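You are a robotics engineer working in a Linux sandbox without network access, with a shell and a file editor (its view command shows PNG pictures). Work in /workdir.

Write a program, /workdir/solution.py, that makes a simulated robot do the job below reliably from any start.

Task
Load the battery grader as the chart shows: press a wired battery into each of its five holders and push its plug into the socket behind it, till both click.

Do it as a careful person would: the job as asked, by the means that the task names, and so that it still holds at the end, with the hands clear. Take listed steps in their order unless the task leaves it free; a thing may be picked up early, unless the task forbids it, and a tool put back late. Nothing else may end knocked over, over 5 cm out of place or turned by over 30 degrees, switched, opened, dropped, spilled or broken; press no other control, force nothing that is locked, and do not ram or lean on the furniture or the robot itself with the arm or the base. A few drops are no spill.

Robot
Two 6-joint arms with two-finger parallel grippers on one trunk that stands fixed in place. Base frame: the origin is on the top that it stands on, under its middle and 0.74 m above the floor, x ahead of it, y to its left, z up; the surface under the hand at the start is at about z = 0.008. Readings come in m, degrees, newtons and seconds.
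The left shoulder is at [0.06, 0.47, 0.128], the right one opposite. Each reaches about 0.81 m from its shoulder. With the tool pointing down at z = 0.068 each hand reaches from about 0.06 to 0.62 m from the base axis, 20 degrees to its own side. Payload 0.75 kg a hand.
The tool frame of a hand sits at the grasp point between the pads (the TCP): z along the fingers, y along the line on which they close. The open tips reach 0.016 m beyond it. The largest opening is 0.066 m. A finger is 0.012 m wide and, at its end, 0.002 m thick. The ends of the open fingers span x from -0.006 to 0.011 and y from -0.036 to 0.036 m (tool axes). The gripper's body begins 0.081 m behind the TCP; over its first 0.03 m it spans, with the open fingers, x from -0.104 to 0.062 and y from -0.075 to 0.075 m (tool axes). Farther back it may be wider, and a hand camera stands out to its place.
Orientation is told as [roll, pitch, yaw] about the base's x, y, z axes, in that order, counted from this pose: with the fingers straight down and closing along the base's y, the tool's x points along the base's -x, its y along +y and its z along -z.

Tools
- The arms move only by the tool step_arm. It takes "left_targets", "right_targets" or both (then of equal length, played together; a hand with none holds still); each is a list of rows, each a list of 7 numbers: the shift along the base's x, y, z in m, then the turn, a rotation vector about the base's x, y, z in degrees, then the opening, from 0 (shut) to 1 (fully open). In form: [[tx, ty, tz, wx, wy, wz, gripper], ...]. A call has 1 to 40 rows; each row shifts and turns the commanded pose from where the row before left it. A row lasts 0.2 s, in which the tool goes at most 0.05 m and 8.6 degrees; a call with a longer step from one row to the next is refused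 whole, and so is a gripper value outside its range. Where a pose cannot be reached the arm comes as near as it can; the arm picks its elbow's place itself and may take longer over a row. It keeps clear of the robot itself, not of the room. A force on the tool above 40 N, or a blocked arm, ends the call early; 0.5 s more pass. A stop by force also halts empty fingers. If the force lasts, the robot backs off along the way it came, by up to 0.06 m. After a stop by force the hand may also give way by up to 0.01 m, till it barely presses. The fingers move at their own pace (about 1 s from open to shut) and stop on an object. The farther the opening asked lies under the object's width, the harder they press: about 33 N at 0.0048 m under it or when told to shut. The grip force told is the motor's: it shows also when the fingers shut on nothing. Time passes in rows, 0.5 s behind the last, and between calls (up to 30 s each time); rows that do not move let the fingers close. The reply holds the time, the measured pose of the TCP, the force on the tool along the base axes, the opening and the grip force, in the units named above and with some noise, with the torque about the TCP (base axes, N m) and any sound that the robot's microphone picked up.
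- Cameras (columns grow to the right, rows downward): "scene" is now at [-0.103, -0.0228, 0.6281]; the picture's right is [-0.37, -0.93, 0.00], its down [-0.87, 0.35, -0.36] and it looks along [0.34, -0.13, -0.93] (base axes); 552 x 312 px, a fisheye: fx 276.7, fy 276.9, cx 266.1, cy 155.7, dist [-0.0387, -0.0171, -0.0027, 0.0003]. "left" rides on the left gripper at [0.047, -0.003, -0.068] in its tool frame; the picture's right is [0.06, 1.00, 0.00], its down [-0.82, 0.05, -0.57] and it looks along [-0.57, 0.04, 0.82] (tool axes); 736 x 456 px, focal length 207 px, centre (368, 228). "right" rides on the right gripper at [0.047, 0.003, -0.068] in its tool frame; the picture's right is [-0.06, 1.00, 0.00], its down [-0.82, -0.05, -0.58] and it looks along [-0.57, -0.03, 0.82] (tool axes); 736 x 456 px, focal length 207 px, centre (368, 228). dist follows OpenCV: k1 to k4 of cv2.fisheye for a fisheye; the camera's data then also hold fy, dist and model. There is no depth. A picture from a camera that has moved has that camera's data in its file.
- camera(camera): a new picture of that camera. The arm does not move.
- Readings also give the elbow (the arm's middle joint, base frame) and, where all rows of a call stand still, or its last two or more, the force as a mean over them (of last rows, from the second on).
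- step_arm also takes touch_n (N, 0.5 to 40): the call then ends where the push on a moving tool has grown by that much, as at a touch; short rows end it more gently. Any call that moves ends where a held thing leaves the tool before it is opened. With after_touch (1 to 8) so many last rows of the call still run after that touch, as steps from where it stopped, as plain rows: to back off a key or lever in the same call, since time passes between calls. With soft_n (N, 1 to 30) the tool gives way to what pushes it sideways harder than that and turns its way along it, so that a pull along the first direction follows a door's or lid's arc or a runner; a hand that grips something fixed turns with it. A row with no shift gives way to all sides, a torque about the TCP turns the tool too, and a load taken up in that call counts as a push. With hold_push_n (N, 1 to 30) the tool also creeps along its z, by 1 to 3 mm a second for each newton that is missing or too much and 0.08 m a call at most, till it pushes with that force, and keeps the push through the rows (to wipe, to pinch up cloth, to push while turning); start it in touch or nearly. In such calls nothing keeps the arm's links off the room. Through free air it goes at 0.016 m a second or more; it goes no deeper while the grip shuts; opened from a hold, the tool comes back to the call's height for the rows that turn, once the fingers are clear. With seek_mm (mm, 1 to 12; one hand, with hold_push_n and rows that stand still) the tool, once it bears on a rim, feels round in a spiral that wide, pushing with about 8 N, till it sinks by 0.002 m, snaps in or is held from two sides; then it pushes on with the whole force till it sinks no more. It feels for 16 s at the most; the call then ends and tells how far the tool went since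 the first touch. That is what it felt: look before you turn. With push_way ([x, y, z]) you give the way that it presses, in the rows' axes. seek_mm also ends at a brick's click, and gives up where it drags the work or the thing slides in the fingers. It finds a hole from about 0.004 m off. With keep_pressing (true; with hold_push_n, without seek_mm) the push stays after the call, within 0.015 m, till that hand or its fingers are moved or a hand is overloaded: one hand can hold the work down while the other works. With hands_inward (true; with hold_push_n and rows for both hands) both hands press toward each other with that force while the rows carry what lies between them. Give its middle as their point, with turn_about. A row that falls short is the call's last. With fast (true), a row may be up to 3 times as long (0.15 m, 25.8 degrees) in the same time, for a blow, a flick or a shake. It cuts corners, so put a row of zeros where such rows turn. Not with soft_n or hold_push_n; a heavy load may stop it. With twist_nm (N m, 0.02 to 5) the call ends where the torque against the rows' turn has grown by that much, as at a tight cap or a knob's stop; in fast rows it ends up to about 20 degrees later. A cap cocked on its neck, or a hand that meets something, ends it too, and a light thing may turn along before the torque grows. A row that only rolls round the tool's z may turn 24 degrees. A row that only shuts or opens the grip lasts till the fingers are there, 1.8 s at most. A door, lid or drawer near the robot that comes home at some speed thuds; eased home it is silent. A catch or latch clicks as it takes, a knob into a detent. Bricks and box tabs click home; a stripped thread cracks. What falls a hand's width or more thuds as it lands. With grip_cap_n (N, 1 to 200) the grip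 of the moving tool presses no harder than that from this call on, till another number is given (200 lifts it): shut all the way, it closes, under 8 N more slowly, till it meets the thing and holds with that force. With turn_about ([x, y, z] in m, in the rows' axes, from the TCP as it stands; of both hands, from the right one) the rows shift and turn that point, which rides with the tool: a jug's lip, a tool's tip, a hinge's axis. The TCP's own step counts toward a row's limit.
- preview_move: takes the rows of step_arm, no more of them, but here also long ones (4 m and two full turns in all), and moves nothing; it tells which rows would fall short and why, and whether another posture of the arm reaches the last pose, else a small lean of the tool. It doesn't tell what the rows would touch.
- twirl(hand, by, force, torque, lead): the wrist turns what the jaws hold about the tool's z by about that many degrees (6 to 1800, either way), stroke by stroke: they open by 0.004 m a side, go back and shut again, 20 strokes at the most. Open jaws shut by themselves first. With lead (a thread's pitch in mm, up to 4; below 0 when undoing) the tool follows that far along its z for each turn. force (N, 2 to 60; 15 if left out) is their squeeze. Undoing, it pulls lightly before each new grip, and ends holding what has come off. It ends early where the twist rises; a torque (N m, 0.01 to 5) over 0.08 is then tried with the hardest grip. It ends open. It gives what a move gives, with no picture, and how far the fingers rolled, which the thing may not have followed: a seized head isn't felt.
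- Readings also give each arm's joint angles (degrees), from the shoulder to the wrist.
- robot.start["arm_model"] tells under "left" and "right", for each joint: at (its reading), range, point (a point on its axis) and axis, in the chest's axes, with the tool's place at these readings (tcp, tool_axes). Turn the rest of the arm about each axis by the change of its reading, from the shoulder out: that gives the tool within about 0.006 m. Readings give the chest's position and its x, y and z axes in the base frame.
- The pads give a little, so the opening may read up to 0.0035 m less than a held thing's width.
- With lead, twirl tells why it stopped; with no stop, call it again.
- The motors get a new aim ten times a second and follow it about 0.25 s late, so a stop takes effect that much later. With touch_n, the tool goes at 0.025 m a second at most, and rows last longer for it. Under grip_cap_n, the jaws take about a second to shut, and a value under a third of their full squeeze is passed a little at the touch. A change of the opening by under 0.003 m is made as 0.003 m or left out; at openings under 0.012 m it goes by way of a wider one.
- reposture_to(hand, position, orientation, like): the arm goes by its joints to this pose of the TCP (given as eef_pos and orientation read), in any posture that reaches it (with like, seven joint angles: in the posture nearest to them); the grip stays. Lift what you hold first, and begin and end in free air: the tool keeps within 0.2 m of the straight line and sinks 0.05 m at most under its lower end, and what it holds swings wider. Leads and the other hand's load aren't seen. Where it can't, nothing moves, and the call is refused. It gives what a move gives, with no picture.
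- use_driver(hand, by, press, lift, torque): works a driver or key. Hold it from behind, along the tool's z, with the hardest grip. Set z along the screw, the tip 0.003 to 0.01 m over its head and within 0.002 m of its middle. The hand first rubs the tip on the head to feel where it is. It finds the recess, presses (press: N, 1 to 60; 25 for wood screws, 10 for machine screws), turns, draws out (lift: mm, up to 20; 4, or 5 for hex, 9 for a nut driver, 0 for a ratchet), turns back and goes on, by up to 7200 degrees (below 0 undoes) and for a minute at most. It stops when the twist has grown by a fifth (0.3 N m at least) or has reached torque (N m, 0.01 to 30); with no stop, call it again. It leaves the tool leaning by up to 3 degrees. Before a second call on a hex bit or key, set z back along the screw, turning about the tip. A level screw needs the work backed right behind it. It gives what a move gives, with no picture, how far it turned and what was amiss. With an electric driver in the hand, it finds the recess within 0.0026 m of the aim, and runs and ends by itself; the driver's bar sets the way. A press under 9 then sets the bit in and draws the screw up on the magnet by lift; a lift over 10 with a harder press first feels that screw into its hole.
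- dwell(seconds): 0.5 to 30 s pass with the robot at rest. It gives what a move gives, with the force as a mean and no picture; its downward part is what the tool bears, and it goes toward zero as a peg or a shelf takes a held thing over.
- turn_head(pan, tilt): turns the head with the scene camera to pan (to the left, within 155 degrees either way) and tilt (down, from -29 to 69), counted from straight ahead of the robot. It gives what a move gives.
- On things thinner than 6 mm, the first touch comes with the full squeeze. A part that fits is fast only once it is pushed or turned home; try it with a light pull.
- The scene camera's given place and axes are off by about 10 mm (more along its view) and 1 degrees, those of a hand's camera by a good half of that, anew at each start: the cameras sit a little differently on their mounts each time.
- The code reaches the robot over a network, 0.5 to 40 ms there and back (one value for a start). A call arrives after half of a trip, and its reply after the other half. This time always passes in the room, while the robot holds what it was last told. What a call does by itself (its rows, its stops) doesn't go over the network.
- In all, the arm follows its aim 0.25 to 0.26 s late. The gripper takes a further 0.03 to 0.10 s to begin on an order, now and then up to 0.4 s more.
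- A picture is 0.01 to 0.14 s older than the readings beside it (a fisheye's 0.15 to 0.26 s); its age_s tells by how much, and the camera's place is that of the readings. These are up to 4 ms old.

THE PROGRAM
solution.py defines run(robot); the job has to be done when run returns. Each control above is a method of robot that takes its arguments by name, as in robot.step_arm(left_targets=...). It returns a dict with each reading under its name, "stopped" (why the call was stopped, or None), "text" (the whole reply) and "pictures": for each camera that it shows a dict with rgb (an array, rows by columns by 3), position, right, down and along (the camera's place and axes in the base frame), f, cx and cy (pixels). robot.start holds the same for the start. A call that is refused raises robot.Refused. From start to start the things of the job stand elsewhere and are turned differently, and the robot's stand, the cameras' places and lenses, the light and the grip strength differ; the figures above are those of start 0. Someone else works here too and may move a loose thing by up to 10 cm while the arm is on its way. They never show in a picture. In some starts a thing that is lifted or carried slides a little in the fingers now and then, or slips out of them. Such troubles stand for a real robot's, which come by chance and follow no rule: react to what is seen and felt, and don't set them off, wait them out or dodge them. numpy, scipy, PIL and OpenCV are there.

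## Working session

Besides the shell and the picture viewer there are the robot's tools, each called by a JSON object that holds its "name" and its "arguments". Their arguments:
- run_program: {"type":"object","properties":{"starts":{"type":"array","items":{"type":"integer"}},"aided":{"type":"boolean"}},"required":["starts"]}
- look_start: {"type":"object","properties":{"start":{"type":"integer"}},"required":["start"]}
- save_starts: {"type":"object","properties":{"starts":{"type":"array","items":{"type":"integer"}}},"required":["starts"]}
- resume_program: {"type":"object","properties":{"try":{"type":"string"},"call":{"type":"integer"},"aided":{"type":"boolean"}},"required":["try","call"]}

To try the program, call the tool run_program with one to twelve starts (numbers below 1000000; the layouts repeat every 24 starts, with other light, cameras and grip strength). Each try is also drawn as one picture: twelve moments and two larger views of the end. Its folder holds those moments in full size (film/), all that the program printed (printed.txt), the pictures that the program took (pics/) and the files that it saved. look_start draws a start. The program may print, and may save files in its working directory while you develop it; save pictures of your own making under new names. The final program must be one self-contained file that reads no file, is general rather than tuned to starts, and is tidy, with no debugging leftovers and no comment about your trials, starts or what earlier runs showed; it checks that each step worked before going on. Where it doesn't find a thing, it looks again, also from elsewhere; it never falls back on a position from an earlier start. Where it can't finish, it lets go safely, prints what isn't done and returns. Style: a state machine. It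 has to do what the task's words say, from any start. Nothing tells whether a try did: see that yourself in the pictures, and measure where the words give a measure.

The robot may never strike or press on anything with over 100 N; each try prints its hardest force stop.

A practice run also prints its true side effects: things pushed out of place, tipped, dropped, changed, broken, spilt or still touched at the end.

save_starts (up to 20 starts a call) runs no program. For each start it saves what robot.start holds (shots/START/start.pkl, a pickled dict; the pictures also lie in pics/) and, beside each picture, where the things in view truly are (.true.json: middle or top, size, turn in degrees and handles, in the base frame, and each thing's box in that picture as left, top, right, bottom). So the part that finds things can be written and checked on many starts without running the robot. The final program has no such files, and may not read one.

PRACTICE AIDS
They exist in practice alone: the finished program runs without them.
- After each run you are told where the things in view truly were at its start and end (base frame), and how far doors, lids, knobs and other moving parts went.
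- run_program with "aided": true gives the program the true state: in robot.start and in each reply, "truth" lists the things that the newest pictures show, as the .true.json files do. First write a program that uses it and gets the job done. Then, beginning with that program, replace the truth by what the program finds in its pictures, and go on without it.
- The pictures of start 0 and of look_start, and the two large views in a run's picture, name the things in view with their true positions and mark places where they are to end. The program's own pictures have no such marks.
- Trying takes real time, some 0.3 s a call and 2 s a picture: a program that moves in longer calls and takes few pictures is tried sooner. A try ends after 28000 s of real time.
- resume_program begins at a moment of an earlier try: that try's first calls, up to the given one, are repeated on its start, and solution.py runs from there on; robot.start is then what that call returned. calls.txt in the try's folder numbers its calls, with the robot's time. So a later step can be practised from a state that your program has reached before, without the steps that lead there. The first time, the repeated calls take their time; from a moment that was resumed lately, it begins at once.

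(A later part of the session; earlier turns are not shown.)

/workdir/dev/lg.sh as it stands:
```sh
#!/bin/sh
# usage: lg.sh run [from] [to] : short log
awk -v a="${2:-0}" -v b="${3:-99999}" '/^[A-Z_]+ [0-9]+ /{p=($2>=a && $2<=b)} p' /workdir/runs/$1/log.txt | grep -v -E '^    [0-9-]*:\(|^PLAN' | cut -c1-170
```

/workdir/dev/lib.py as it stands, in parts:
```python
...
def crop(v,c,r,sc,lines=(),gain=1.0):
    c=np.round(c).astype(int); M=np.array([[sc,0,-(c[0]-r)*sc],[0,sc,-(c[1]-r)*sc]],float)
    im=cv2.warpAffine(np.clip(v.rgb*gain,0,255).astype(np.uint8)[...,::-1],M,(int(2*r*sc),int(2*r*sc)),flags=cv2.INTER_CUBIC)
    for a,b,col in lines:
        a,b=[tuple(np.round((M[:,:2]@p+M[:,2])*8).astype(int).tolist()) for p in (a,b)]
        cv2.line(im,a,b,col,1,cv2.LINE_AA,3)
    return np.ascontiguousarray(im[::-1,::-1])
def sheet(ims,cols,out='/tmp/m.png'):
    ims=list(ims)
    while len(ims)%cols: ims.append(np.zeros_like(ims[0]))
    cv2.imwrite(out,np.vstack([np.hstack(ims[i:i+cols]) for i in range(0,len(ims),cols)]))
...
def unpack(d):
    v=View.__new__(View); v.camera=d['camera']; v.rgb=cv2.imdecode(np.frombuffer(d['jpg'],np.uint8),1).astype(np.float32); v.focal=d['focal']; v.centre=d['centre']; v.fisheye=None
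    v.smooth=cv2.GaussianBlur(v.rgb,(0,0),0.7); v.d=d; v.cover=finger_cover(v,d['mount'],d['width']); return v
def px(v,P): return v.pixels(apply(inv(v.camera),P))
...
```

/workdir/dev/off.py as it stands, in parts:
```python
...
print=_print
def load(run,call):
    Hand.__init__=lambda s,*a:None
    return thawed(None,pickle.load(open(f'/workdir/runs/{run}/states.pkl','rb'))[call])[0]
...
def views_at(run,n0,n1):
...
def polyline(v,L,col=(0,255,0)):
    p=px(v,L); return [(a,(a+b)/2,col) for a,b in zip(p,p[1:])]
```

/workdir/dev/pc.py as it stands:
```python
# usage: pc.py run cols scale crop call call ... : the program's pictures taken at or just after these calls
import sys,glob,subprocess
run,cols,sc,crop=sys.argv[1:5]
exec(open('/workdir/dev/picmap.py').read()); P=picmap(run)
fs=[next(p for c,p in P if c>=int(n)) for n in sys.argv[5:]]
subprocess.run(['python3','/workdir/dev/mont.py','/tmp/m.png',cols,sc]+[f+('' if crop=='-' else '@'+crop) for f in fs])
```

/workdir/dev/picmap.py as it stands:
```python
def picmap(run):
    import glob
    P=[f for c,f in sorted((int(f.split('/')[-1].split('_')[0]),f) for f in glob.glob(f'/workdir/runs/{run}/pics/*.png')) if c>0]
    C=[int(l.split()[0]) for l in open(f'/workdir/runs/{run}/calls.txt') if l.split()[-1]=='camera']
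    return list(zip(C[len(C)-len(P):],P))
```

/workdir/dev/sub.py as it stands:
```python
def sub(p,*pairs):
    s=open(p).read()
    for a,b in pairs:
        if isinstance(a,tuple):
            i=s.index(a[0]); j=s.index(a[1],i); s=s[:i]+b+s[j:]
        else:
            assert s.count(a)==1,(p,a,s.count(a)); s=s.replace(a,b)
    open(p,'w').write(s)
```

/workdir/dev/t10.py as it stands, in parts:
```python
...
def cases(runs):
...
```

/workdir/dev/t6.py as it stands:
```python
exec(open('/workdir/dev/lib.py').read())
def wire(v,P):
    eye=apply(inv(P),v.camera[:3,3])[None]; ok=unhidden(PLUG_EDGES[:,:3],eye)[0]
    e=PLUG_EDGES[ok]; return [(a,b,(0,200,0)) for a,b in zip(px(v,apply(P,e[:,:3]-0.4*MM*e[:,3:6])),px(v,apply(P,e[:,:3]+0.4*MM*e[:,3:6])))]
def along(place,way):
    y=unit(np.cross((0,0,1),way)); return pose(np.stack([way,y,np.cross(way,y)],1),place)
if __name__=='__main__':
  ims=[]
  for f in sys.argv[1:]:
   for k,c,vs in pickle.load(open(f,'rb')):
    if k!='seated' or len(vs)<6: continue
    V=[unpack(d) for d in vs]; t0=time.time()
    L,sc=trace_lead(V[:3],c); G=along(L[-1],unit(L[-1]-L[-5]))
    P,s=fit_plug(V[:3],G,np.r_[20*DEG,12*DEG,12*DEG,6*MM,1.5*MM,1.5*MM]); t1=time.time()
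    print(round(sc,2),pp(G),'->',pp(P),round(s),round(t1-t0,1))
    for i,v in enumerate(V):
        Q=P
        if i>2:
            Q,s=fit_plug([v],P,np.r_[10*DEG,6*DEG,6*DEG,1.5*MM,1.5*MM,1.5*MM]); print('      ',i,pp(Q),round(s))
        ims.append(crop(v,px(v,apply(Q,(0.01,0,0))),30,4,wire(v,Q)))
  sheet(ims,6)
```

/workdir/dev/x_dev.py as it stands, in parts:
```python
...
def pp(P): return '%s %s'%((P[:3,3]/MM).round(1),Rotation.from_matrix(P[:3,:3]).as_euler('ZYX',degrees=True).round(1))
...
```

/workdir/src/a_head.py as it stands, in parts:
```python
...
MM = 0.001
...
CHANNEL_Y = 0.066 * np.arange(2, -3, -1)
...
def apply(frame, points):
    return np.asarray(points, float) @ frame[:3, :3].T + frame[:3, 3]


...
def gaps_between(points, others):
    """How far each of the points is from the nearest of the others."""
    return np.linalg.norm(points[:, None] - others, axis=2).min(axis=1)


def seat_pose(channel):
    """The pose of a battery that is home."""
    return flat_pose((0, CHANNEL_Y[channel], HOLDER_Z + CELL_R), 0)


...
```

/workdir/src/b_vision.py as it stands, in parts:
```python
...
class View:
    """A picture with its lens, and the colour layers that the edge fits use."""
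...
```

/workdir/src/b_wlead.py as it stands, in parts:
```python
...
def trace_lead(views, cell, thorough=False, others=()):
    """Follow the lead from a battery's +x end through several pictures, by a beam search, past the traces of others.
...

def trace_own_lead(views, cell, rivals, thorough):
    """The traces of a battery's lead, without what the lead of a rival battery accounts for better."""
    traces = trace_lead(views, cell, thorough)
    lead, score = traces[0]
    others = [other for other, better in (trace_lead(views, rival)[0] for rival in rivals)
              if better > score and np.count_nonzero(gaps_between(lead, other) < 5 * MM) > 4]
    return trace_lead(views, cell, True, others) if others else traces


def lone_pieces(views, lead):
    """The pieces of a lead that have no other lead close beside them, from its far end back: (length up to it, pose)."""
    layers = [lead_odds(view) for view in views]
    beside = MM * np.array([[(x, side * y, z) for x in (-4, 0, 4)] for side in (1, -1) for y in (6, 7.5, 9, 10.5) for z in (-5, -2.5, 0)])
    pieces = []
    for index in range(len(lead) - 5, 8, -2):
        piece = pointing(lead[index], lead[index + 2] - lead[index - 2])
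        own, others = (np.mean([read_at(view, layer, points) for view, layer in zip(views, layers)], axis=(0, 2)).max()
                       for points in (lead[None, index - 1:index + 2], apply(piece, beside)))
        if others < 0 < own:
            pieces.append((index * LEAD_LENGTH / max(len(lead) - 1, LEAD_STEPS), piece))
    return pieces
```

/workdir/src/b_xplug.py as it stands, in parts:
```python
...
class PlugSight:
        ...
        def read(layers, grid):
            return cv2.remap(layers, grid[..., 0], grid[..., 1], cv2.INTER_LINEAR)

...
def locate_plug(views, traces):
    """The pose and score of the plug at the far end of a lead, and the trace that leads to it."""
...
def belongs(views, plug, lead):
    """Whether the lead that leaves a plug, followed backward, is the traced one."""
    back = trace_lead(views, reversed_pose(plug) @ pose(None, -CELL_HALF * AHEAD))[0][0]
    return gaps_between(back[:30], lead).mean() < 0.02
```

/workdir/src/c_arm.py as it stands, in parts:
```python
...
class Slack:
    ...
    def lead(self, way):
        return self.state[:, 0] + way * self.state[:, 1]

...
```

```bash
cd /workdir; dev/lg.sh 050_start17 2095 2400 | grep -v -E "held plug|touch|^TOUCH_PANEL [0-9]" | cut -c1-150; dev/lg.sh 050_start17 315 370 | cut -c1-130
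```

```text
FIND_PLUG 2096 right 4
    lead 3 0.29 0 [0.085 0.037 0.035]
    plug 3 [106.6 -99.7  26. ] [-116.3  -46.4  -54.8] -4
    lead 6 0.35 0 [0.108 0.045 0.012]
    plug 6 [102.  -92.9  36.4] [-80.9 -30.5 -65.9] -10
    lead 9 0.29 0 [0.012 0.064 0.009]
    plug 9 [  5.8 -51.5  21.9] [-179.5  -16.5   98.4] 60
RELAY 2125 right 4
    pinch 0.096 [ 50.9 -68.1  18.7] [159.7  -5.7   0. ] [160.  26.   0.] [ 0. 20. 41.]
   [2136] ['heard: pop']
CHECK_CELL 2139 right 4
    seat [ 1.4 -0.   0.9] [-0.   1.6 -0. ] [53, 52] 1.8
FIND_PLUG 2146 right 4
    lead 3 0.31 0 [ 0.102 -0.012  0.023]
    plug 3 [  96.9 -153.8   41.8] [165.8 -25.2  32.2] 1
    lead 6 0.29 0 [ 0.097 -0.012  0.023]
    plug 6 [ 112.7 -151.    38.2] [-172.5  -71.2   16. ] -12
    lead 9 0.27 0 [ 0.094 -0.011  0.023]
    plug 9 [ 112.9 -151.3   37.2] [-174.6  -71.6   17.9] -10
RELAY 2174 right 4
    pinch 0.067 [  94.8 -100.3    8.5] [-7.3 -5.   0. ] [-7.  5.  0.] [-0. 20.  0.]
CHECK_CELL 2188 right 4
    seat [ 1.5 -0.   0.8] [-0.   1.6 -0. ] [53, 52] 1.7
FIND_PLUG 2195 right 4
    lead 3 0.32 0 [ 0.119 -0.005 -0.015]
    plug 3 [ 112.2 -147.3   13.3] [-92.1   0.   27.3] -13
    lead 6 0.28 0 [ 0.12  -0.004 -0.014]
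    plug 6 [ 116.  -137.8   25.3] [-30.3  62.8  -6.9] -36
    lead 9 0.28 0 [ 0.112 -0.003 -0.015]
    plug 9 [  92.4 -124.2   13.4] [-57.9 -14.3  96.5] -34
RELAY 2224 right 4
    pinch 0.128 [ 105.  -130.7   19. ] [-51.1  70.6   0. ] [-51.   5.  25.] [-0. 20. 25.]
RELAY: the fingers do not get to the lead
    right tip [ 103.1 -125.6   26.2] rot [ 22.  -15.9 -51.3] F [-12.5  -4.4  20.8] w 0.0156 g 1.5 n 2230
CHECK_CELL 2234 right 4
    seat [0. 0. 0.] [0. 0. 0.] [0, 0] 0.0
CHECK_CELL: the battery has left its holder
    right tip [ -2.1 -26.  107.3] rot [-0.3 -4.8  0.3] F [-2.  -3.4 -1.4] w 0.066 g 0.2 n 2240
SURVEY 2243 right 3
INSPECT 2246 right 3
    cell [ 116.5 -105.9   13.8] [-90.8   0.1  -0. ] [ 0.65 -0.69]
    lead 5 0.44 0 [ 0.106 -0.049 -0.016]
CHOOSE 2261 right 3
    chose [ 116.5 -105.9   13.8] [-90.8   0.1  -0. ] [ 0.106 -0.049 -0.016] -> 3 []
PICK_CELL 2261 right 3
   [2269] ['stopped in row 4 (right hand): the force on the tool passed its limit at 52 N (the readings are from after the stop); the commanded pose i
PICK_CELL: the fingers do not get around the battery
    right tip [ 123.1 -106.8   61.6] rot [  9.1   4.1 -90.7] F [-1.4 -0.8  2.7] w 0.0284 g 0.1 n 2269
SURVEY 2273 right 3
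INSPECT 2276 right 3
    cell [ 116.4 -106.1   13.6] [-91.    0.4  -0. ] [ 0.65 -0.66]
    lead 5 0.44 0 [ 0.106 -0.05  -0.016]
CHOOSE 2291 right 3
    chose [ 116.4 -106.1   13.6] [-91.    0.4  -0. ] [ 0.106 -0.05  -0.016] -> 3 []
PICK_CELL 2291 right 3
PICK_CELL: the way to the battery is blocked
    right tip [ 108.9 -116.3   61.5] rot [ 10.9   5.6 -90.7] F [-5.6 -4.6 15.2] w 0.0392 g 0.0 n 2294
SURVEY 2298 right 3
INSPECT 2301 right 3
    cell [ 116.  -105.7   15.1] [-91.8   0.2  -0. ] [ 0.65 -0.78]
    lead 5 0.45 0 [ 0.106 -0.047 -0.017]
CHOOSE 2316 right 3
    chose [ 116.  -105.7   15.1] [-91.8   0.2  -0. ] [ 0.106 -0.047 -0.017] -> 3 []
FETCH 2316 right 3
    pinch 0.128 [  67.8 -204.4   12.5] [-114.    64.9    0. ] [-114.  -15.    0.] [-0.  4.  0.]
SURVEY 2331 right 3
INSPECT 2335 right 3
    cell [ 116.2 -106.    13.5] [-91.4   0.   -0. ] [ 0.66 -0.61]
    lead 5 0.45 0 [ 0.106 -0.049 -0.016]
CHOOSE 2350 right 3
    chose [ 116.2 -106.    13.5] [-91.4   0.   -0. ] [ 0.106 -0.049 -0.016] -> 3 []
PICK_CELL 2350 right 3
PICK_CELL: the way to the battery is blocked
    right tip [ 109.4 -113.3   61.4] rot [ 10.3   5.7 -91.5] F [-4.8 -4.5 15. ] w 0.0387 g 0.1 n 2353
SURVEY 2357 right 3
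INSPECT 2360 right 3
    cell [ 115.9 -105.9   15.8] [-90.6   3.7  -0. ] [ 0.66 -0.71]
    lead 5 0.45 0 [ 0.108 -0.051 -0.012]
CHOOSE 2375 right 3
    chose [ 115.9 -105.9   15.8] [-90.6   3.7  -0. ] [ 0.108 -0.051 -0.012] -> 3 []
PICK_CELL 2375 right 3
   [2380] ['stopped in row 5 (right hand): the force on the tool passed its limit at 40 N (the readings are from after the stop); the commanded pose i
   [2382] ['stopped in row 5 (right hand): the force on the tool passed its limit at 42 N (the readings are from after the stop); the commanded pose i
   [2383] ['stopped in row 5 (right hand): the force on the tool passed its limit at 55 N (the readings are from after the stop); the commanded pose i
PICK_CELL: the fingers do not get around the battery
    right tip [ 117.6 -109.5   60.8] rot [ -1.5  -5.5 -90.7] F [-2.2 -1.2  1.6] w 0.0277 g 0.0 n 2383
SURVEY 2387 right 3
INSPECT 2390 right 3
    cell [ 116.2 -105.7   14.2] [-90.9  -0.    0. ] [ 0.67 -0.73]
    lead 5 0.44 0 [ 0.104 -0.05  -0.017]
PICK_PLUG 319 left 0
    pregrasp [ 98.8 160.   13. ] [ 8.5  2.3 -3.6] 40 [ 0. 30.  0.] [ 9.  0. -3.]
    pregrasp [ 97.5 165.7  12. ] [10.8  2.8 -5.7] 23 [ 0. 30.  0.] [ 9.   0.  -1.5]
   [332] ['stopped in row 1 (left hand): the force on the tool passed its limit at 40 N (the readings are from after the stop); th
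    width 0.0009
PICK_PLUG: the fingers missed the plug
    left tip [105.2 165.5  18.2] rot [ -3.2 -27.9  12. ] F [-0.8  1.1  3. ] w 0.0009 g 0.1 n 332
CHECK_CELL 336 left 0
    seat [-0.5  0.1  0.2] [0.  0.8 0. ] [55, 57] 0.7
FIND_PLUG 342 left 0
    lead 3 0.33 0 [ 0.099  0.042 -0.015]
    plug 3 [ 98.2 173.5  12.4] [24.4 -0.9  5.3] 114
PICK_PLUG 352 left 0
    pregrasp [ 97.  173.6  11.5] [ 21.8 -16.4   4.7] 53 [ 0. 30.  0.] [ 9.   0.  -1.5]
    pregrasp [ 98.7 171.4  13.8] [ 22.  -11.1   4. ] 1 [ 0. 30.  0.] [ 9.   0.  -1.5]
PICK_PLUG: the plug is no longer where it was
    left tip [100.  174.8  18.3] rot [ 13.1 -44.9  19.5] F [ 1.2 -0.3  0.6] w 0.022 g 0.1 n 359
CHECK_CELL 363 left 0
    seat [ 0.4 -0.   0.4] [-0.   1.2 -0. ] [57, 55] 1.0
FIND_PLUG 369 left 1
    lead 3 0.54 0 [0.144 0.003 0.059]
    plug 3 [144.8  69.   80.2] [  2.7 -23.  -21.8] 90
```

```bash
cd /workdir; python3 dev/pc.py 050_start17 3 0.75 - 315 323 327 345 355 358; sed -n '320,336p' runs/050_start17/calls.txt | tr '\n' ';'; cat > /tmp/t.py <<'E'
exec(open('/workdir/dev/off.py').read())
H=pickle.load(open('/workdir/dev/held2.pkl','rb'))
for run,c,ch,held,pics in H:
    P,d=pics[0]; T=d['truth']; m=apply(P,(0.012,0,0))
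    I=[i for i,t in enumerate(T) if 'plug' in t['name'] and np.linalg.norm(apply(d['stand'],t['centre'])-m)<0.025]
    if not I: continue
    l=next(t for t in T[I[0]::-1] if 'red' in t['name'].split()); C=apply(d['stand'],l['corners'])
    k=np.argmin([np.linalg.norm(C[:,:2]-(0.035,y),axis=1).min() for y in CHANNEL_Y])
    if k!=ch: print('WRONG',run,c,ch,k)
E
python3 /tmp/t.py
```

```text
320 352.6 s preview_move;321 354.8 s step_arm;322 355.7 s step_arm;323 355.7 s camera;324 357.9 s step_arm;325 358.9 s step_arm;326 359.8 s step_arm;327 360.8 s step_arm;328 360.8 s camera;329 362.6 s step_arm;330 363.6 s step_arm;331 364.5 s step_arm;332 365.5 s step_arm;333 366.9 s step_arm;334 368.1 s step_arm;335 369.6 s step_arm;336 371.4 s step_arm;WRONG 050_start17 1359 4 3
WRONG 050_start22 1926 4 3
WRONG 050_start22 3248 2 1
```

View /tmp/m.png

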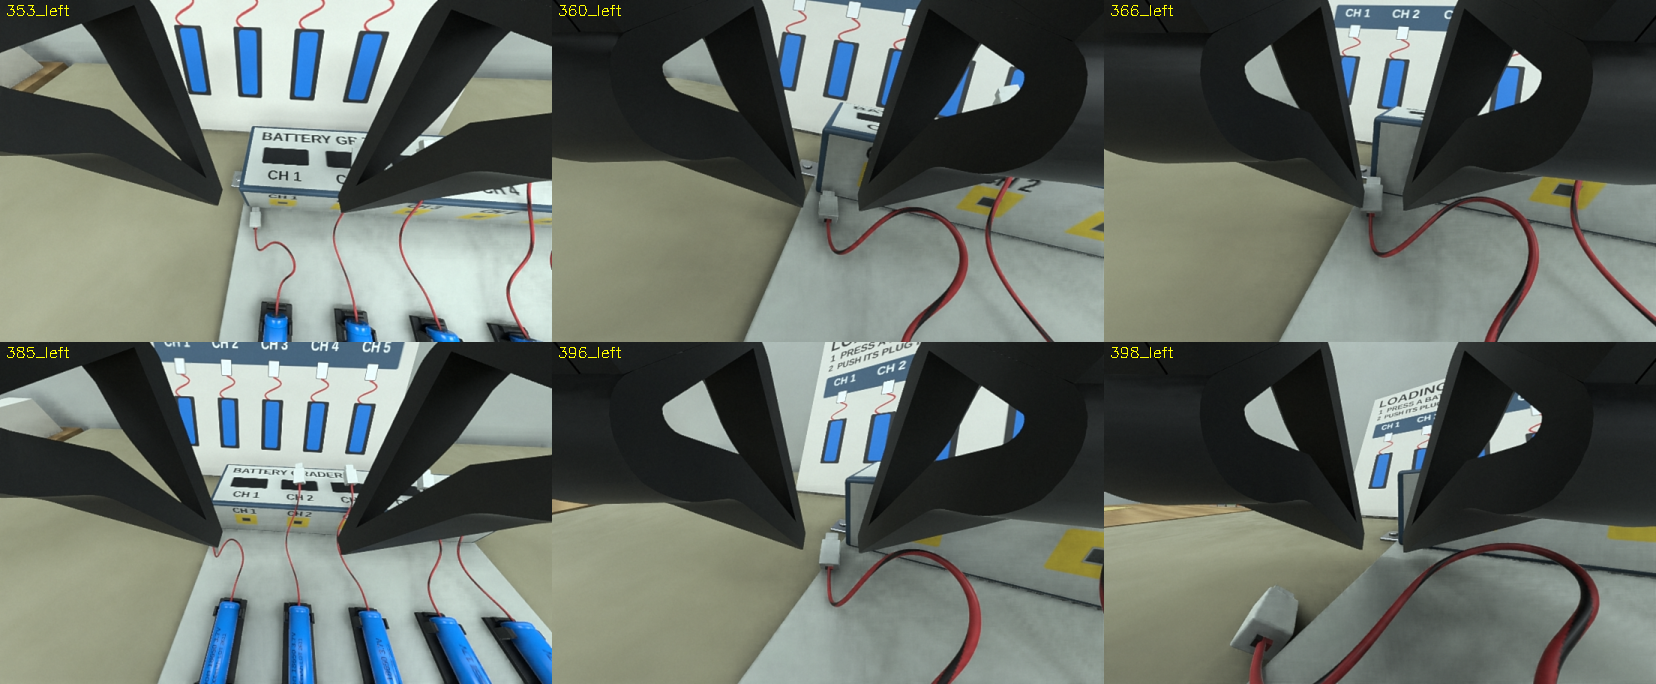

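```bash
cd /workdir; cat > /tmp/t.py <<'E'
exec(open('/workdir/dev/off.py').read())
ims=[]; CASES=[]
for run,n in (('050_start17',1359),('050_start22',1926),('050_start22',3248),('050_start17',2125),('050_start17',2174),('050_start17',1480)):
    log=open(f'/workdir/runs/{run}/log.txt').read(); M=[(int(a),int(b)) for a,b in re.findall(r'^FIND_PLUG (\d+) \w+ (\d)',log,re.M) if int(a)<n]; k,ch=M[-1]
    n1=min(int(a) for a in re.findall(r'^[A-Z_]+ (\d+) ',log,re.M) if int(a)>k)
    V=views_at(run,k,n1); CASES.append((run,k,ch,V)); R=[c for c in (ch-1,ch+1) if 0<=c<5]
    L0,s0=trace_lead(V,seat_pose(ch),len(V)>5)[0]; O=[trace_lead(V,seat_pose(c))[0] for c in R]
    L,sc=trace_own_lead(V,seat_pose(ch),[seat_pose(c) for c in R],len(V)>5)[0]; print(run,k,ch,len(V),round(s0,2),len(L0),'->',round(sc,2),len(L),[(round(s,2),len(l)) for l,s in O])
    for v in V[-3:]: ims.append(crop(v,px(v,(0.085,CHANNEL_Y[ch]+0.03,0.03)),110,1.25,polyline(v,L)+sum([polyline(v,l,(255,0,0)) for l,s in O],[])))
sheet(ims,6); pickle.dump([(r,k,c,[v.__dict__ for v in V]) for r,k,c,V in CASES],open('/workdir/dev/cases2.pkl','wb'))
E
python3 /tmp/t.py
```

```text
050_start17 1318 4 9 0.42 35 -> 0.42 35 [(np.float64(0.41), 37)]
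050_start22 1895 4 6 0.53 42 -> 0.53 42 [(np.float64(0.46), 37)]
050_start22 3216 2 6 0.46 42 -> 0.42 41 [(np.float64(0.48), 42), (np.float64(0.5), 42)]
050_start17 2096 4 9 0.29 35 -> 0.21 35 [(np.float64(0.4), 38)]
050_start17 2146 4 9 0.27 42 -> 0.27 42 [(np.float64(-0.53), 36)]
050_start17 1455 3 6 0.53 37 -> 0.53 37 [(np.float64(0.57), 42), (np.float64(0.39), 42)]
```

View /tmp/m.png

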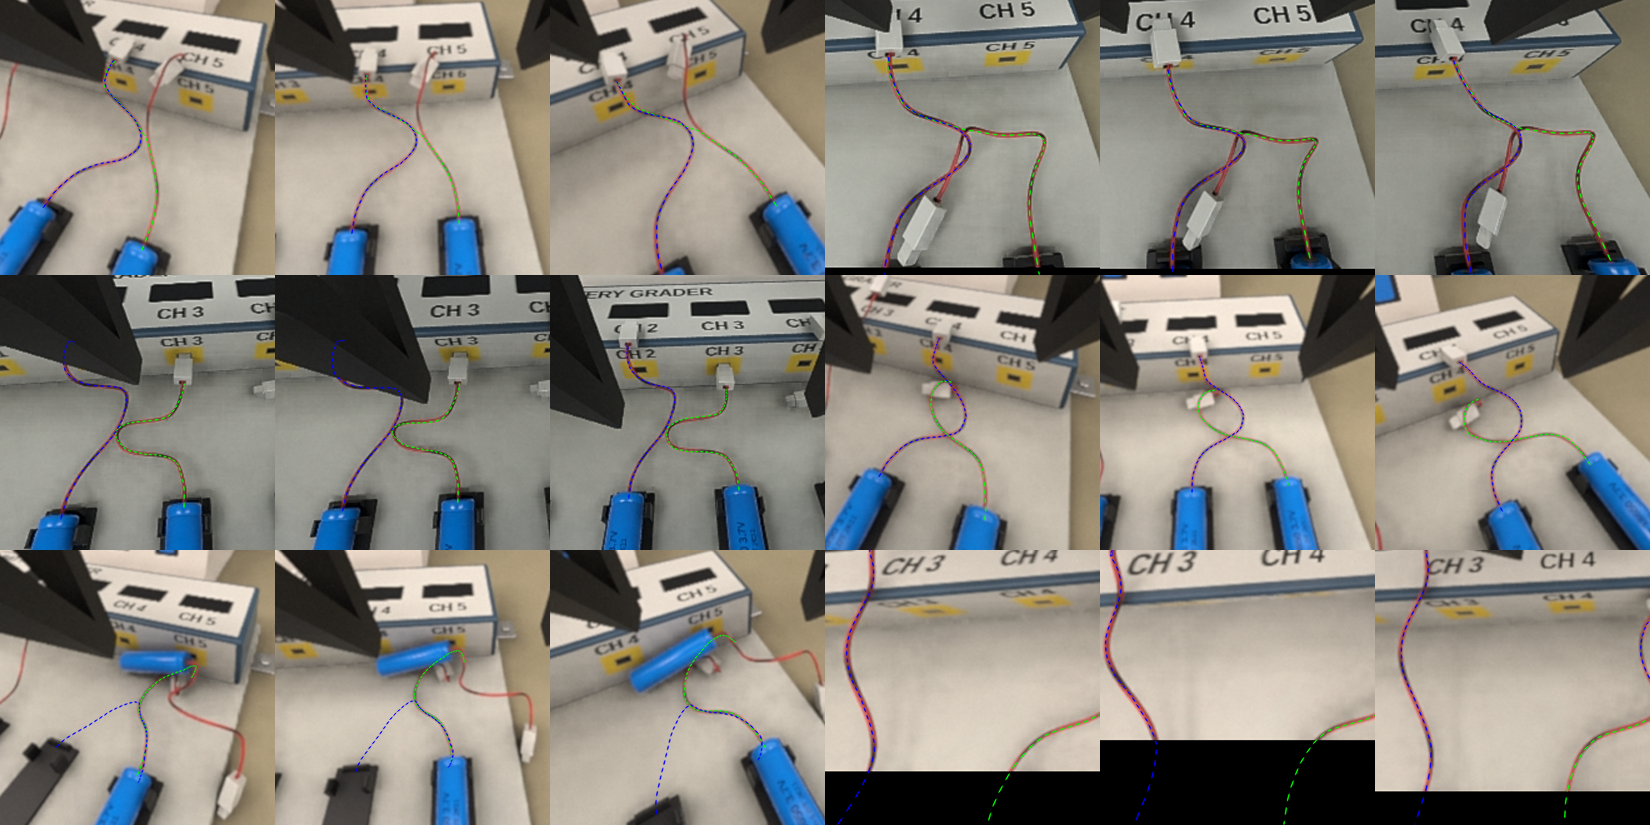

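```bash
cd /workdir; cat > /tmp/ed.py <<'E'
exec(open('/workdir/dev/sub.py').read())
sub('/workdir/src/b_wlead.py',
(("def trace_own_lead(","def lone_pieces("),'''def trace_own_lead(views, cell, rivals, thorough):
    """The traces of a battery's lead. A stretch that a rival battery's trace shares goes to the one that needs it more."""
    traces, taken = trace_lead(views, cell, thorough), []
    for rival in rivals:
        (lead, score), (other, rivals_score) = traces[0], trace_lead(views, rival)[0]
        if np.count_nonzero(gaps_between(lead, other) < 5 * MM) > 4:
            without = trace_lead(views, cell, True, taken + [other])
            if score - without[0][1] < rivals_score - trace_lead(views, rival, True, [lead])[0][1]:
                traces, taken = without, taken + [other]
    return traces


'''))
E
python3 /tmp/ed.py; cat > /tmp/t.py <<'E'
exec(open('/workdir/dev/off.py').read())
import sys
def length(L,P):
    L=L[:np.argmin(np.linalg.norm(L-P[:3,3],axis=1)+0.0004*np.arange(len(L)))]
    return np.linalg.norm(np.diff(np.vstack([L[:-1:3],P[:3,3]]),axis=0),axis=1).sum()/MM
if sys.argv[1]=='a':
  def mv(d): v=View.__new__(View); v.__dict__.update(d); return v
  for r,k,c,V in pickle.load(open('/workdir/dev/cases2.pkl','rb'))[:4]+pickle.load(open('/workdir/dev/cases.pkl','rb'))[:4]:
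    V=[mv(d) for d in V]; R=[seat_pose(x) for x in (c-1,c+1) if 0<=x<5]
    for T in (trace_lead(V,seat_pose(c),True),trace_own_lead(V,seat_pose(c),R,True)):
        P,s,L=locate_plug(V,T); print(r,k,round(T[0][1],2),pp(P),round(s),belongs(V,P,L),round(length(L,P)),flush=True)
else:
  out=[]
  for run in ('050_start13','050_start17','050_start22','050_start4'):
    D=[x for x in pickle.load(open(f'/workdir/runs/{run}/data.pkl','rb')) if x[0]=='plug']; log=open(f'/workdir/runs/{run}/log.txt').read()
    M=[(int(a),int(b)) for a,b in re.findall(r'^FIND_PLUG (\d+) \w+ (\d)',log,re.M)]; SC=[int(x) for x in re.findall(r'^    plug \d+ .* (-?\d+)$',log,re.M)]
    for (t,P,vs),sc in list(zip(D,SC))[:30]:
        if sc<60: continue
        ch=[c for a,c in M if a<vs[0]['n']][-1]; L=trace_lead([unpack(d) for d in vs],seat_pose(ch))[0][0]; out.append(round(length(L,P)))
  print(sorted(out))
E
(python3 /tmp/t.py a > /tmp/a.txt & python3 /tmp/t.py b > /tmp/b.txt; wait); cat /tmp/a.txt /tmp/b.txt
```

```text
050_start17 1318 0.42 [119.1 -70.9  64.2] [ 1.6 -1.6 13.9] 140 True 134
050_start17 1318 0.42 [119.1 -70.9  64.2] [ 1.6 -1.6 13.9] 140 True 134
050_start22 1895 0.53 [116.6 -67.7  67.2] [ 7.3  3.7 20.8] 115 True 163
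050_start22 1895 0.4 [ 60.  -88.3  22.5] [142.8  11.3 -70.8] 257 True 147
050_start22 3216 0.46 [119.2  67.5  65.8] [ 5.3  3.5 12. ] 101 True 164
050_start22 3216 0.42 [101.7   0.6  36.3] [ 2.  14.5  2.7] 70 True 146
050_start17 2096 0.29 [  9.7 -51.3  27.4] [-178.2  -12.7  -82.4] 40 True 140
050_start17 2096 0.21 [121.9 -85.   50.6] [-98.6 -21.3 108.6] 29 False 151
050_start13 464 0.36 [41.5 89.  13.8] [117.4  12.2  -0.8] 113 True 141
050_start13 464 0.32 [42.3 89.2 12. ] [119.6   4.8   2.1] 149 True 151
050_start13 533 0.43 [43.  88.6 11.8] [121.5  -0.9 -89.9] 93 True 145
050_start13 533 0.43 [43.  88.6 11.8] [121.5  -0.9 -89.9] 93 True 145
050_start13 1293 0.43 [42.4 90.7  8.2] [121.    0.5   0.3] 177 True 153
050_start13 1293 0.43 [42.4 90.7  8.2] [121.    0.5   0.3] 177 True 153
050_start22 2457 0.38 [ 132.7 -123.3   64.4] [5.9 3.7 7.4] 86 True 146
050_start22 2457 0.38 [ 132.7 -123.3   64.4] [5.9 3.7 7.4] 86 True 146
[132, 135, 136, 136, 137, 137, 138, 138, 138, 138, 139, 139, 139, 140, 140, 140, 140, 140, 140, 141, 141, 141, 141, 141, 141, 141, 142, 142, 142, 142, 142, 142, 142, 142, 142, 142, 142, 143, 143, 143, 143, 143, 143, 143, 143, 143, 143, 143, 143, 143, 144, 144, 144, 144, 144, 144, 144, 144, 144, 144, 145, 145, 145, 145, 145, 145, 145, 145, 145, 145, 145, 145, 145, 146, 146, 146, 146, 147, 147, 147, 147, 148, 148, 149, 150, 151, 151, 151, 163]
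```

```bash
cd /workdir; cat > /tmp/t.py <<'E'
exec(open('/workdir/dev/off.py').read())
def mv(d): v=View.__new__(View); v.__dict__.update(d); return v
r,k,c,V=pickle.load(open('/workdir/dev/cases2.pkl','rb'))[0]; V=[mv(d) for d in V]; ims=[]
for n in (3,6,9):
    a=trace_lead(V[:n],seat_pose(4),True)[0]; b=trace_lead(V[:n],seat_pose(3))[0]; a2=trace_lead(V[:n],seat_pose(4),True,[b[0]])[0]; b2=trace_lead(V[:n],seat_pose(3),True,[a[0]])[0]
    print(n,[(round(s,2),(l[-1]/MM).round()) for l,s in (a,b2,a2,b)])
for v in V: ims.append(crop(v,px(v,(0.1,-0.1,0.04)),80,2,polyline(v,a2[0])+polyline(v,b2[0],(255,0,0))))
sheet(ims,5)
E
python3 /tmp/t.py
```

```text
3 [(np.float64(0.43), array([128., -68.,  47.])), (np.float64(0.37), array([ 112., -116.,   78.])), (np.float64(0.39), array([ 130., -123.,   74.])), (np.float64(0.41), array([128., -68.,  49.]))]
6 [(np.float64(0.43), array([120., -71.,  60.])), (np.float64(0.4), array([ 125., -121.,   79.])), (np.float64(0.41), array([ 131., -123.,   73.])), (np.float64(0.45), array([119., -71.,  66.]))]
9 [(np.float64(0.42), array([121., -71.,  63.])), (np.float64(0.36), array([ 121., -119.,   80.])), (np.float64(0.36), array([ 131., -123.,   71.])), (np.float64(0.41), array([119., -70.,  65.]))]
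```

View /tmp/m.png

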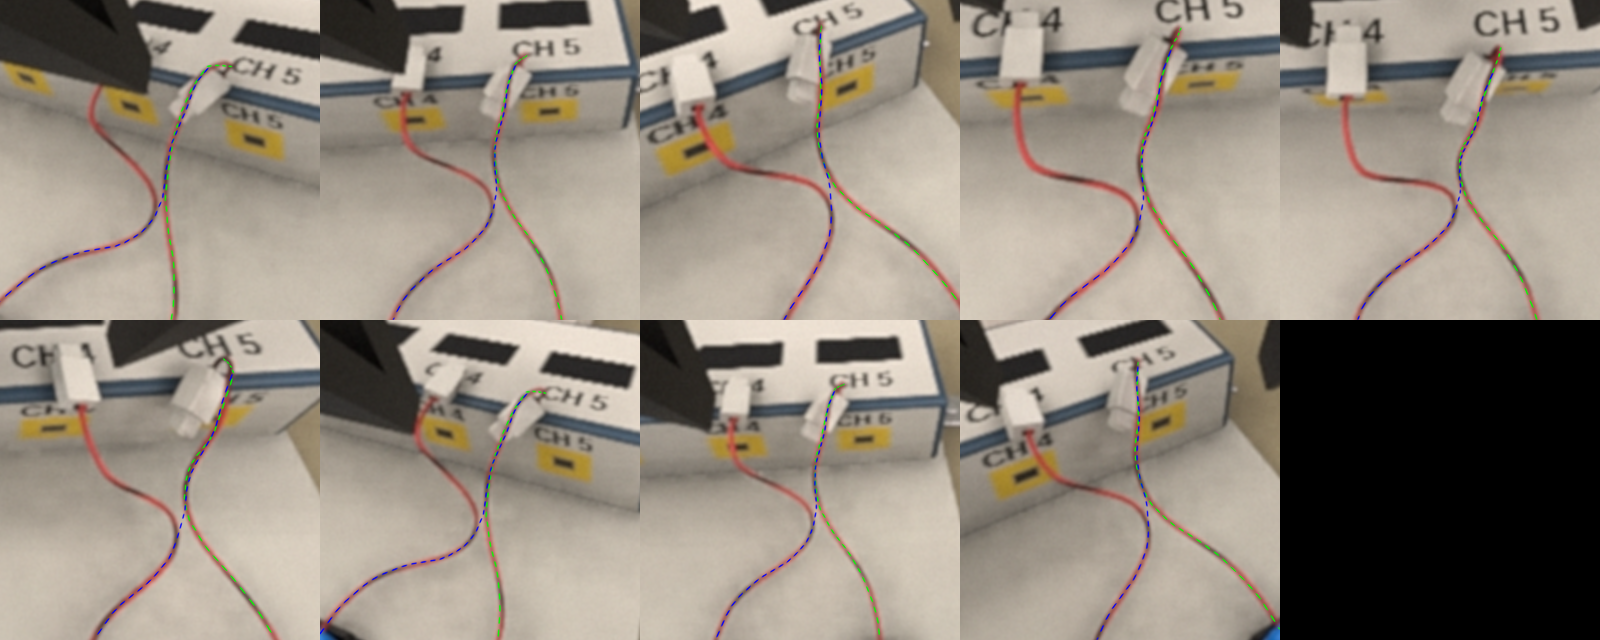

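```bash
cd /workdir; wc -l src/*.py dev/x_dev.py dev/drv.py; cat src/a_head.py
```

```text
   181 src/a_head.py
   288 src/b_vision.py
   100 src/b_wlead.py
   159 src/b_xplug.py
   424 src/c_arm.py
   747 src/e_job.py
    27 dev/x_dev.py
    47 dev/drv.py
  1973 total
"""Load the battery grader: a battery into each holder, its plug into the socket behind.

Lengths are in metres and angles in radians unless a name says otherwise. "World" is the
grader's frame: its origin lies on the bench under the middle holder, x points to the sockets.
"""
import re
from collections import Counter
from enum import Enum
from itertools import product

import cv2
import numpy as np
from scipy import ndimage
from scipy.spatial.transform import Rotation

DEG = np.pi / 180
MM = 0.001
AHEAD, DOWN = np.array([1.0, 0, 0]), np.array([0, 0, -1.0])
GRID = np.indices((5, 5, 5)).reshape(3, -1).T - 2.0

# The grader.
CHANNEL_Y = 0.066 * np.arange(2, -3, -1)
GRADER_X, GRADER_HALF_Y = (-0.057, 0.205), 0.179
PLATE_Z = 0.008
HOLDER_HALF = (0.0378, 0.0138)
HOLDER_Z = 0.011
PANEL_X = 0.1247
SOCKET_Z = 0.0335
TOP_Z = 0.059
MARK_HALF = (0.01365, 0.0101)
HOLE_HALF = (0.0048, 0.0029)

# A wired battery. The x axes of battery and plug point away from the battery's free end.
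CELL_HALF = 0.0325
CELL_R = 0.009
LEAD_LENGTH = 0.144
PLUG_BODY = np.array([(0, -6, -4), (17, 6, 4)]) * MM
PLUG_NOSE = np.array([(17, -4.3, -2.4), (24, 4.3, 2.4)]) * MM
NOSE_TIP = PLUG_NOSE[1] * (1, 0, 0)
ROOT_CORNER = np.array([0, 2.5, 0.5]) * MM

# The gripper, in the tool frame: the middle of the fingers' end edges, their largest opening,
# sections through a finger (z, least and greatest x, thickness), and corners of the body.
TIP = np.array([0.0035, 0.0, 0.016])
FULL_OPENING = 0.066
FINGER_SECTIONS = np.array([(16, -1.4, 8.5, 2), (-50, -27, 27, 29), (-81, -20, 20, 28)]) * MM
BODY_CORNERS = np.array([(30, 80, -78), (-30, 80, -78), (30, 80, -110), (62, 15, -58), (-104, 25, -85), (-104, 25, -130)]) * MM


# ---------------------------------------------------------------------------- geometry

def rot(vector):
    """Rotation matrix of a rotation vector."""
    return cv2.Rodrigues(np.asarray(vector, float))[0]


def rotvec(matrix):
    return Rotation.from_matrix(matrix[:3, :3]).as_rotvec()


def pose(turn=None, place=(0, 0, 0)):
    out = np.eye(4)
    if turn is not None:
        out[:3, :3] = turn
    out[:3, 3] = place
    return out


def inv(frame):
    return pose(frame[:3, :3].T, -frame[:3, :3].T @ frame[:3, 3])


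def apply(frame, points):
    return np.asarray(points, float) @ frame[:3, :3].T + frame[:3, 3]


def shifted(frame, x=0.0, y=0.0, z=0.0):
    return pose(frame[:3, :3], frame[:3, 3] + (x, y, z))


def nudged(frame, step):
    """The frame turned about its origin by step[:3] and shifted by step[3:], in outer axes."""
    return pose(rot(step[:3]) @ frame[:3, :3], frame[:3, 3] + step[3:])


def between(start, end):
    """The step that nudges start into end."""
    return np.r_[rotvec(end[:3, :3] @ start[:3, :3].T), end[:3, 3] - start[:3, 3]]


def flat_pose(place, yaw):
    return pose(rot((0, 0, yaw)), place)


def pointing(place, way):
    """The pose at place whose x axis runs along way, and whose y axis is level."""
    side = unit(np.cross((0, 0, 1), way))
    return pose(np.stack([unit(way), side, np.cross(unit(way), side)], axis=1), place)


def pitched(frame, angle):
    """The frame with its x axis raised by that angle."""
    return frame @ pose(rot((0, -angle, 0)))


def rolled(frame, angle):
    return frame @ pose(rot((angle, 0, 0)))


def reversed_pose(frame):
    return frame @ flat_pose((0, 0, 0), np.pi)


def heading(frame):
    return np.arctan2(frame[1, 0], frame[0, 0])


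def wrap(angle):
    return (angle + np.pi) % (2 * np.pi) - np.pi


def unit(vectors):
    return vectors / np.maximum(np.linalg.norm(vectors, axis=-1, keepdims=True), 1e-12)


def tip_pose(place, yaw=0.0, tilt=0.0, roll=0.0):
    """Tool pose with the fingertips at place, facing along yaw, the fingers tilted forward."""
    turn = rot((0, 0, yaw)) @ rot((roll, 0, 0)) @ rot((0, -tilt, 0)) @ np.diag([-1.0, 1.0, -1.0])
    return pose(turn, np.asarray(place, float) - turn @ TIP)


def tool_angles(tool):
    """Yaw, tilt and roll of a tool pose, as tip_pose takes them."""
    yaw, roll, pitch = Rotation.from_matrix(tool[:3, :3] * (-1, 1, -1)).as_euler("ZXY")
    return np.array([yaw, -pitch, roll])


def drawn_back(tool, gap):
    return tool @ pose(None, (0, 0, -gap))


def distance(a, b):
    """How far apart two poses are, seen from above."""
    return np.linalg.norm(a[:2, 3] - b[:2, 3])


def gaps_between(points, others):
    """How far each of the points is from the nearest of the others."""
    return np.linalg.norm(points[:, None] - others, axis=2).min(axis=1)


def seat_pose(channel):
    """The pose of a battery that is home."""
    return flat_pose((0, CHANNEL_Y[channel], HOLDER_Z + CELL_R), 0)


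def socket_pose(channel):
    """The pose of a plug that is home."""
    return flat_pose((PANEL_X - PLUG_BODY[1, 0], CHANNEL_Y[channel], SOCKET_Z), 0)


def ground(points, margin=0.0):
    """The height of the bench or of the loaded grader under world points, its parts grown by a margin."""
    x, y = points[..., 0], np.abs(points[..., 1])
    grader = (x > GRADER_X[0] - margin) & (x < GRADER_X[1] + margin) & (y < GRADER_HALF_Y + margin)
    holder = (np.abs(x) < HOLDER_HALF[0] + margin) & (np.abs(y[..., None] - CHANNEL_Y).min(axis=-1) < HOLDER_HALF[1] + margin)
    return grader * np.select([x > PANEL_X - margin, holder], [TOP_Z, HOLDER_Z + 2 * CELL_R], PLATE_Z)


def sinking(points):
    """How deep the lowest of some points of a thing lies in the bench or the grader."""
    return np.maximum(np.max(ground(points, -5 * MM) - points[..., 2], axis=-1), 0)


def is_clear(tool, opening):
    """Whether the gripper keeps off the bench and the grader."""
    rings = np.array([[(x, opening / 2 + y, z) for x in (low, high) for y in (0, thick)] for z, low, high, thick in FINGER_SECTIONS])
    parts = np.vstack(rings[:2]), np.vstack(rings[1:]), BODY_CORNERS
    half = np.vstack([np.linspace(*part[np.array(np.triu_indices(len(part), 1))], 16).reshape(-1, 3) for part in parts])
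    points = apply(tool, np.vstack([half, half * (1, -1, 1)]))
    return bool(np.all(points[:, 2] > ground(points, 2.5 * MM) - 0.6 * MM))
```

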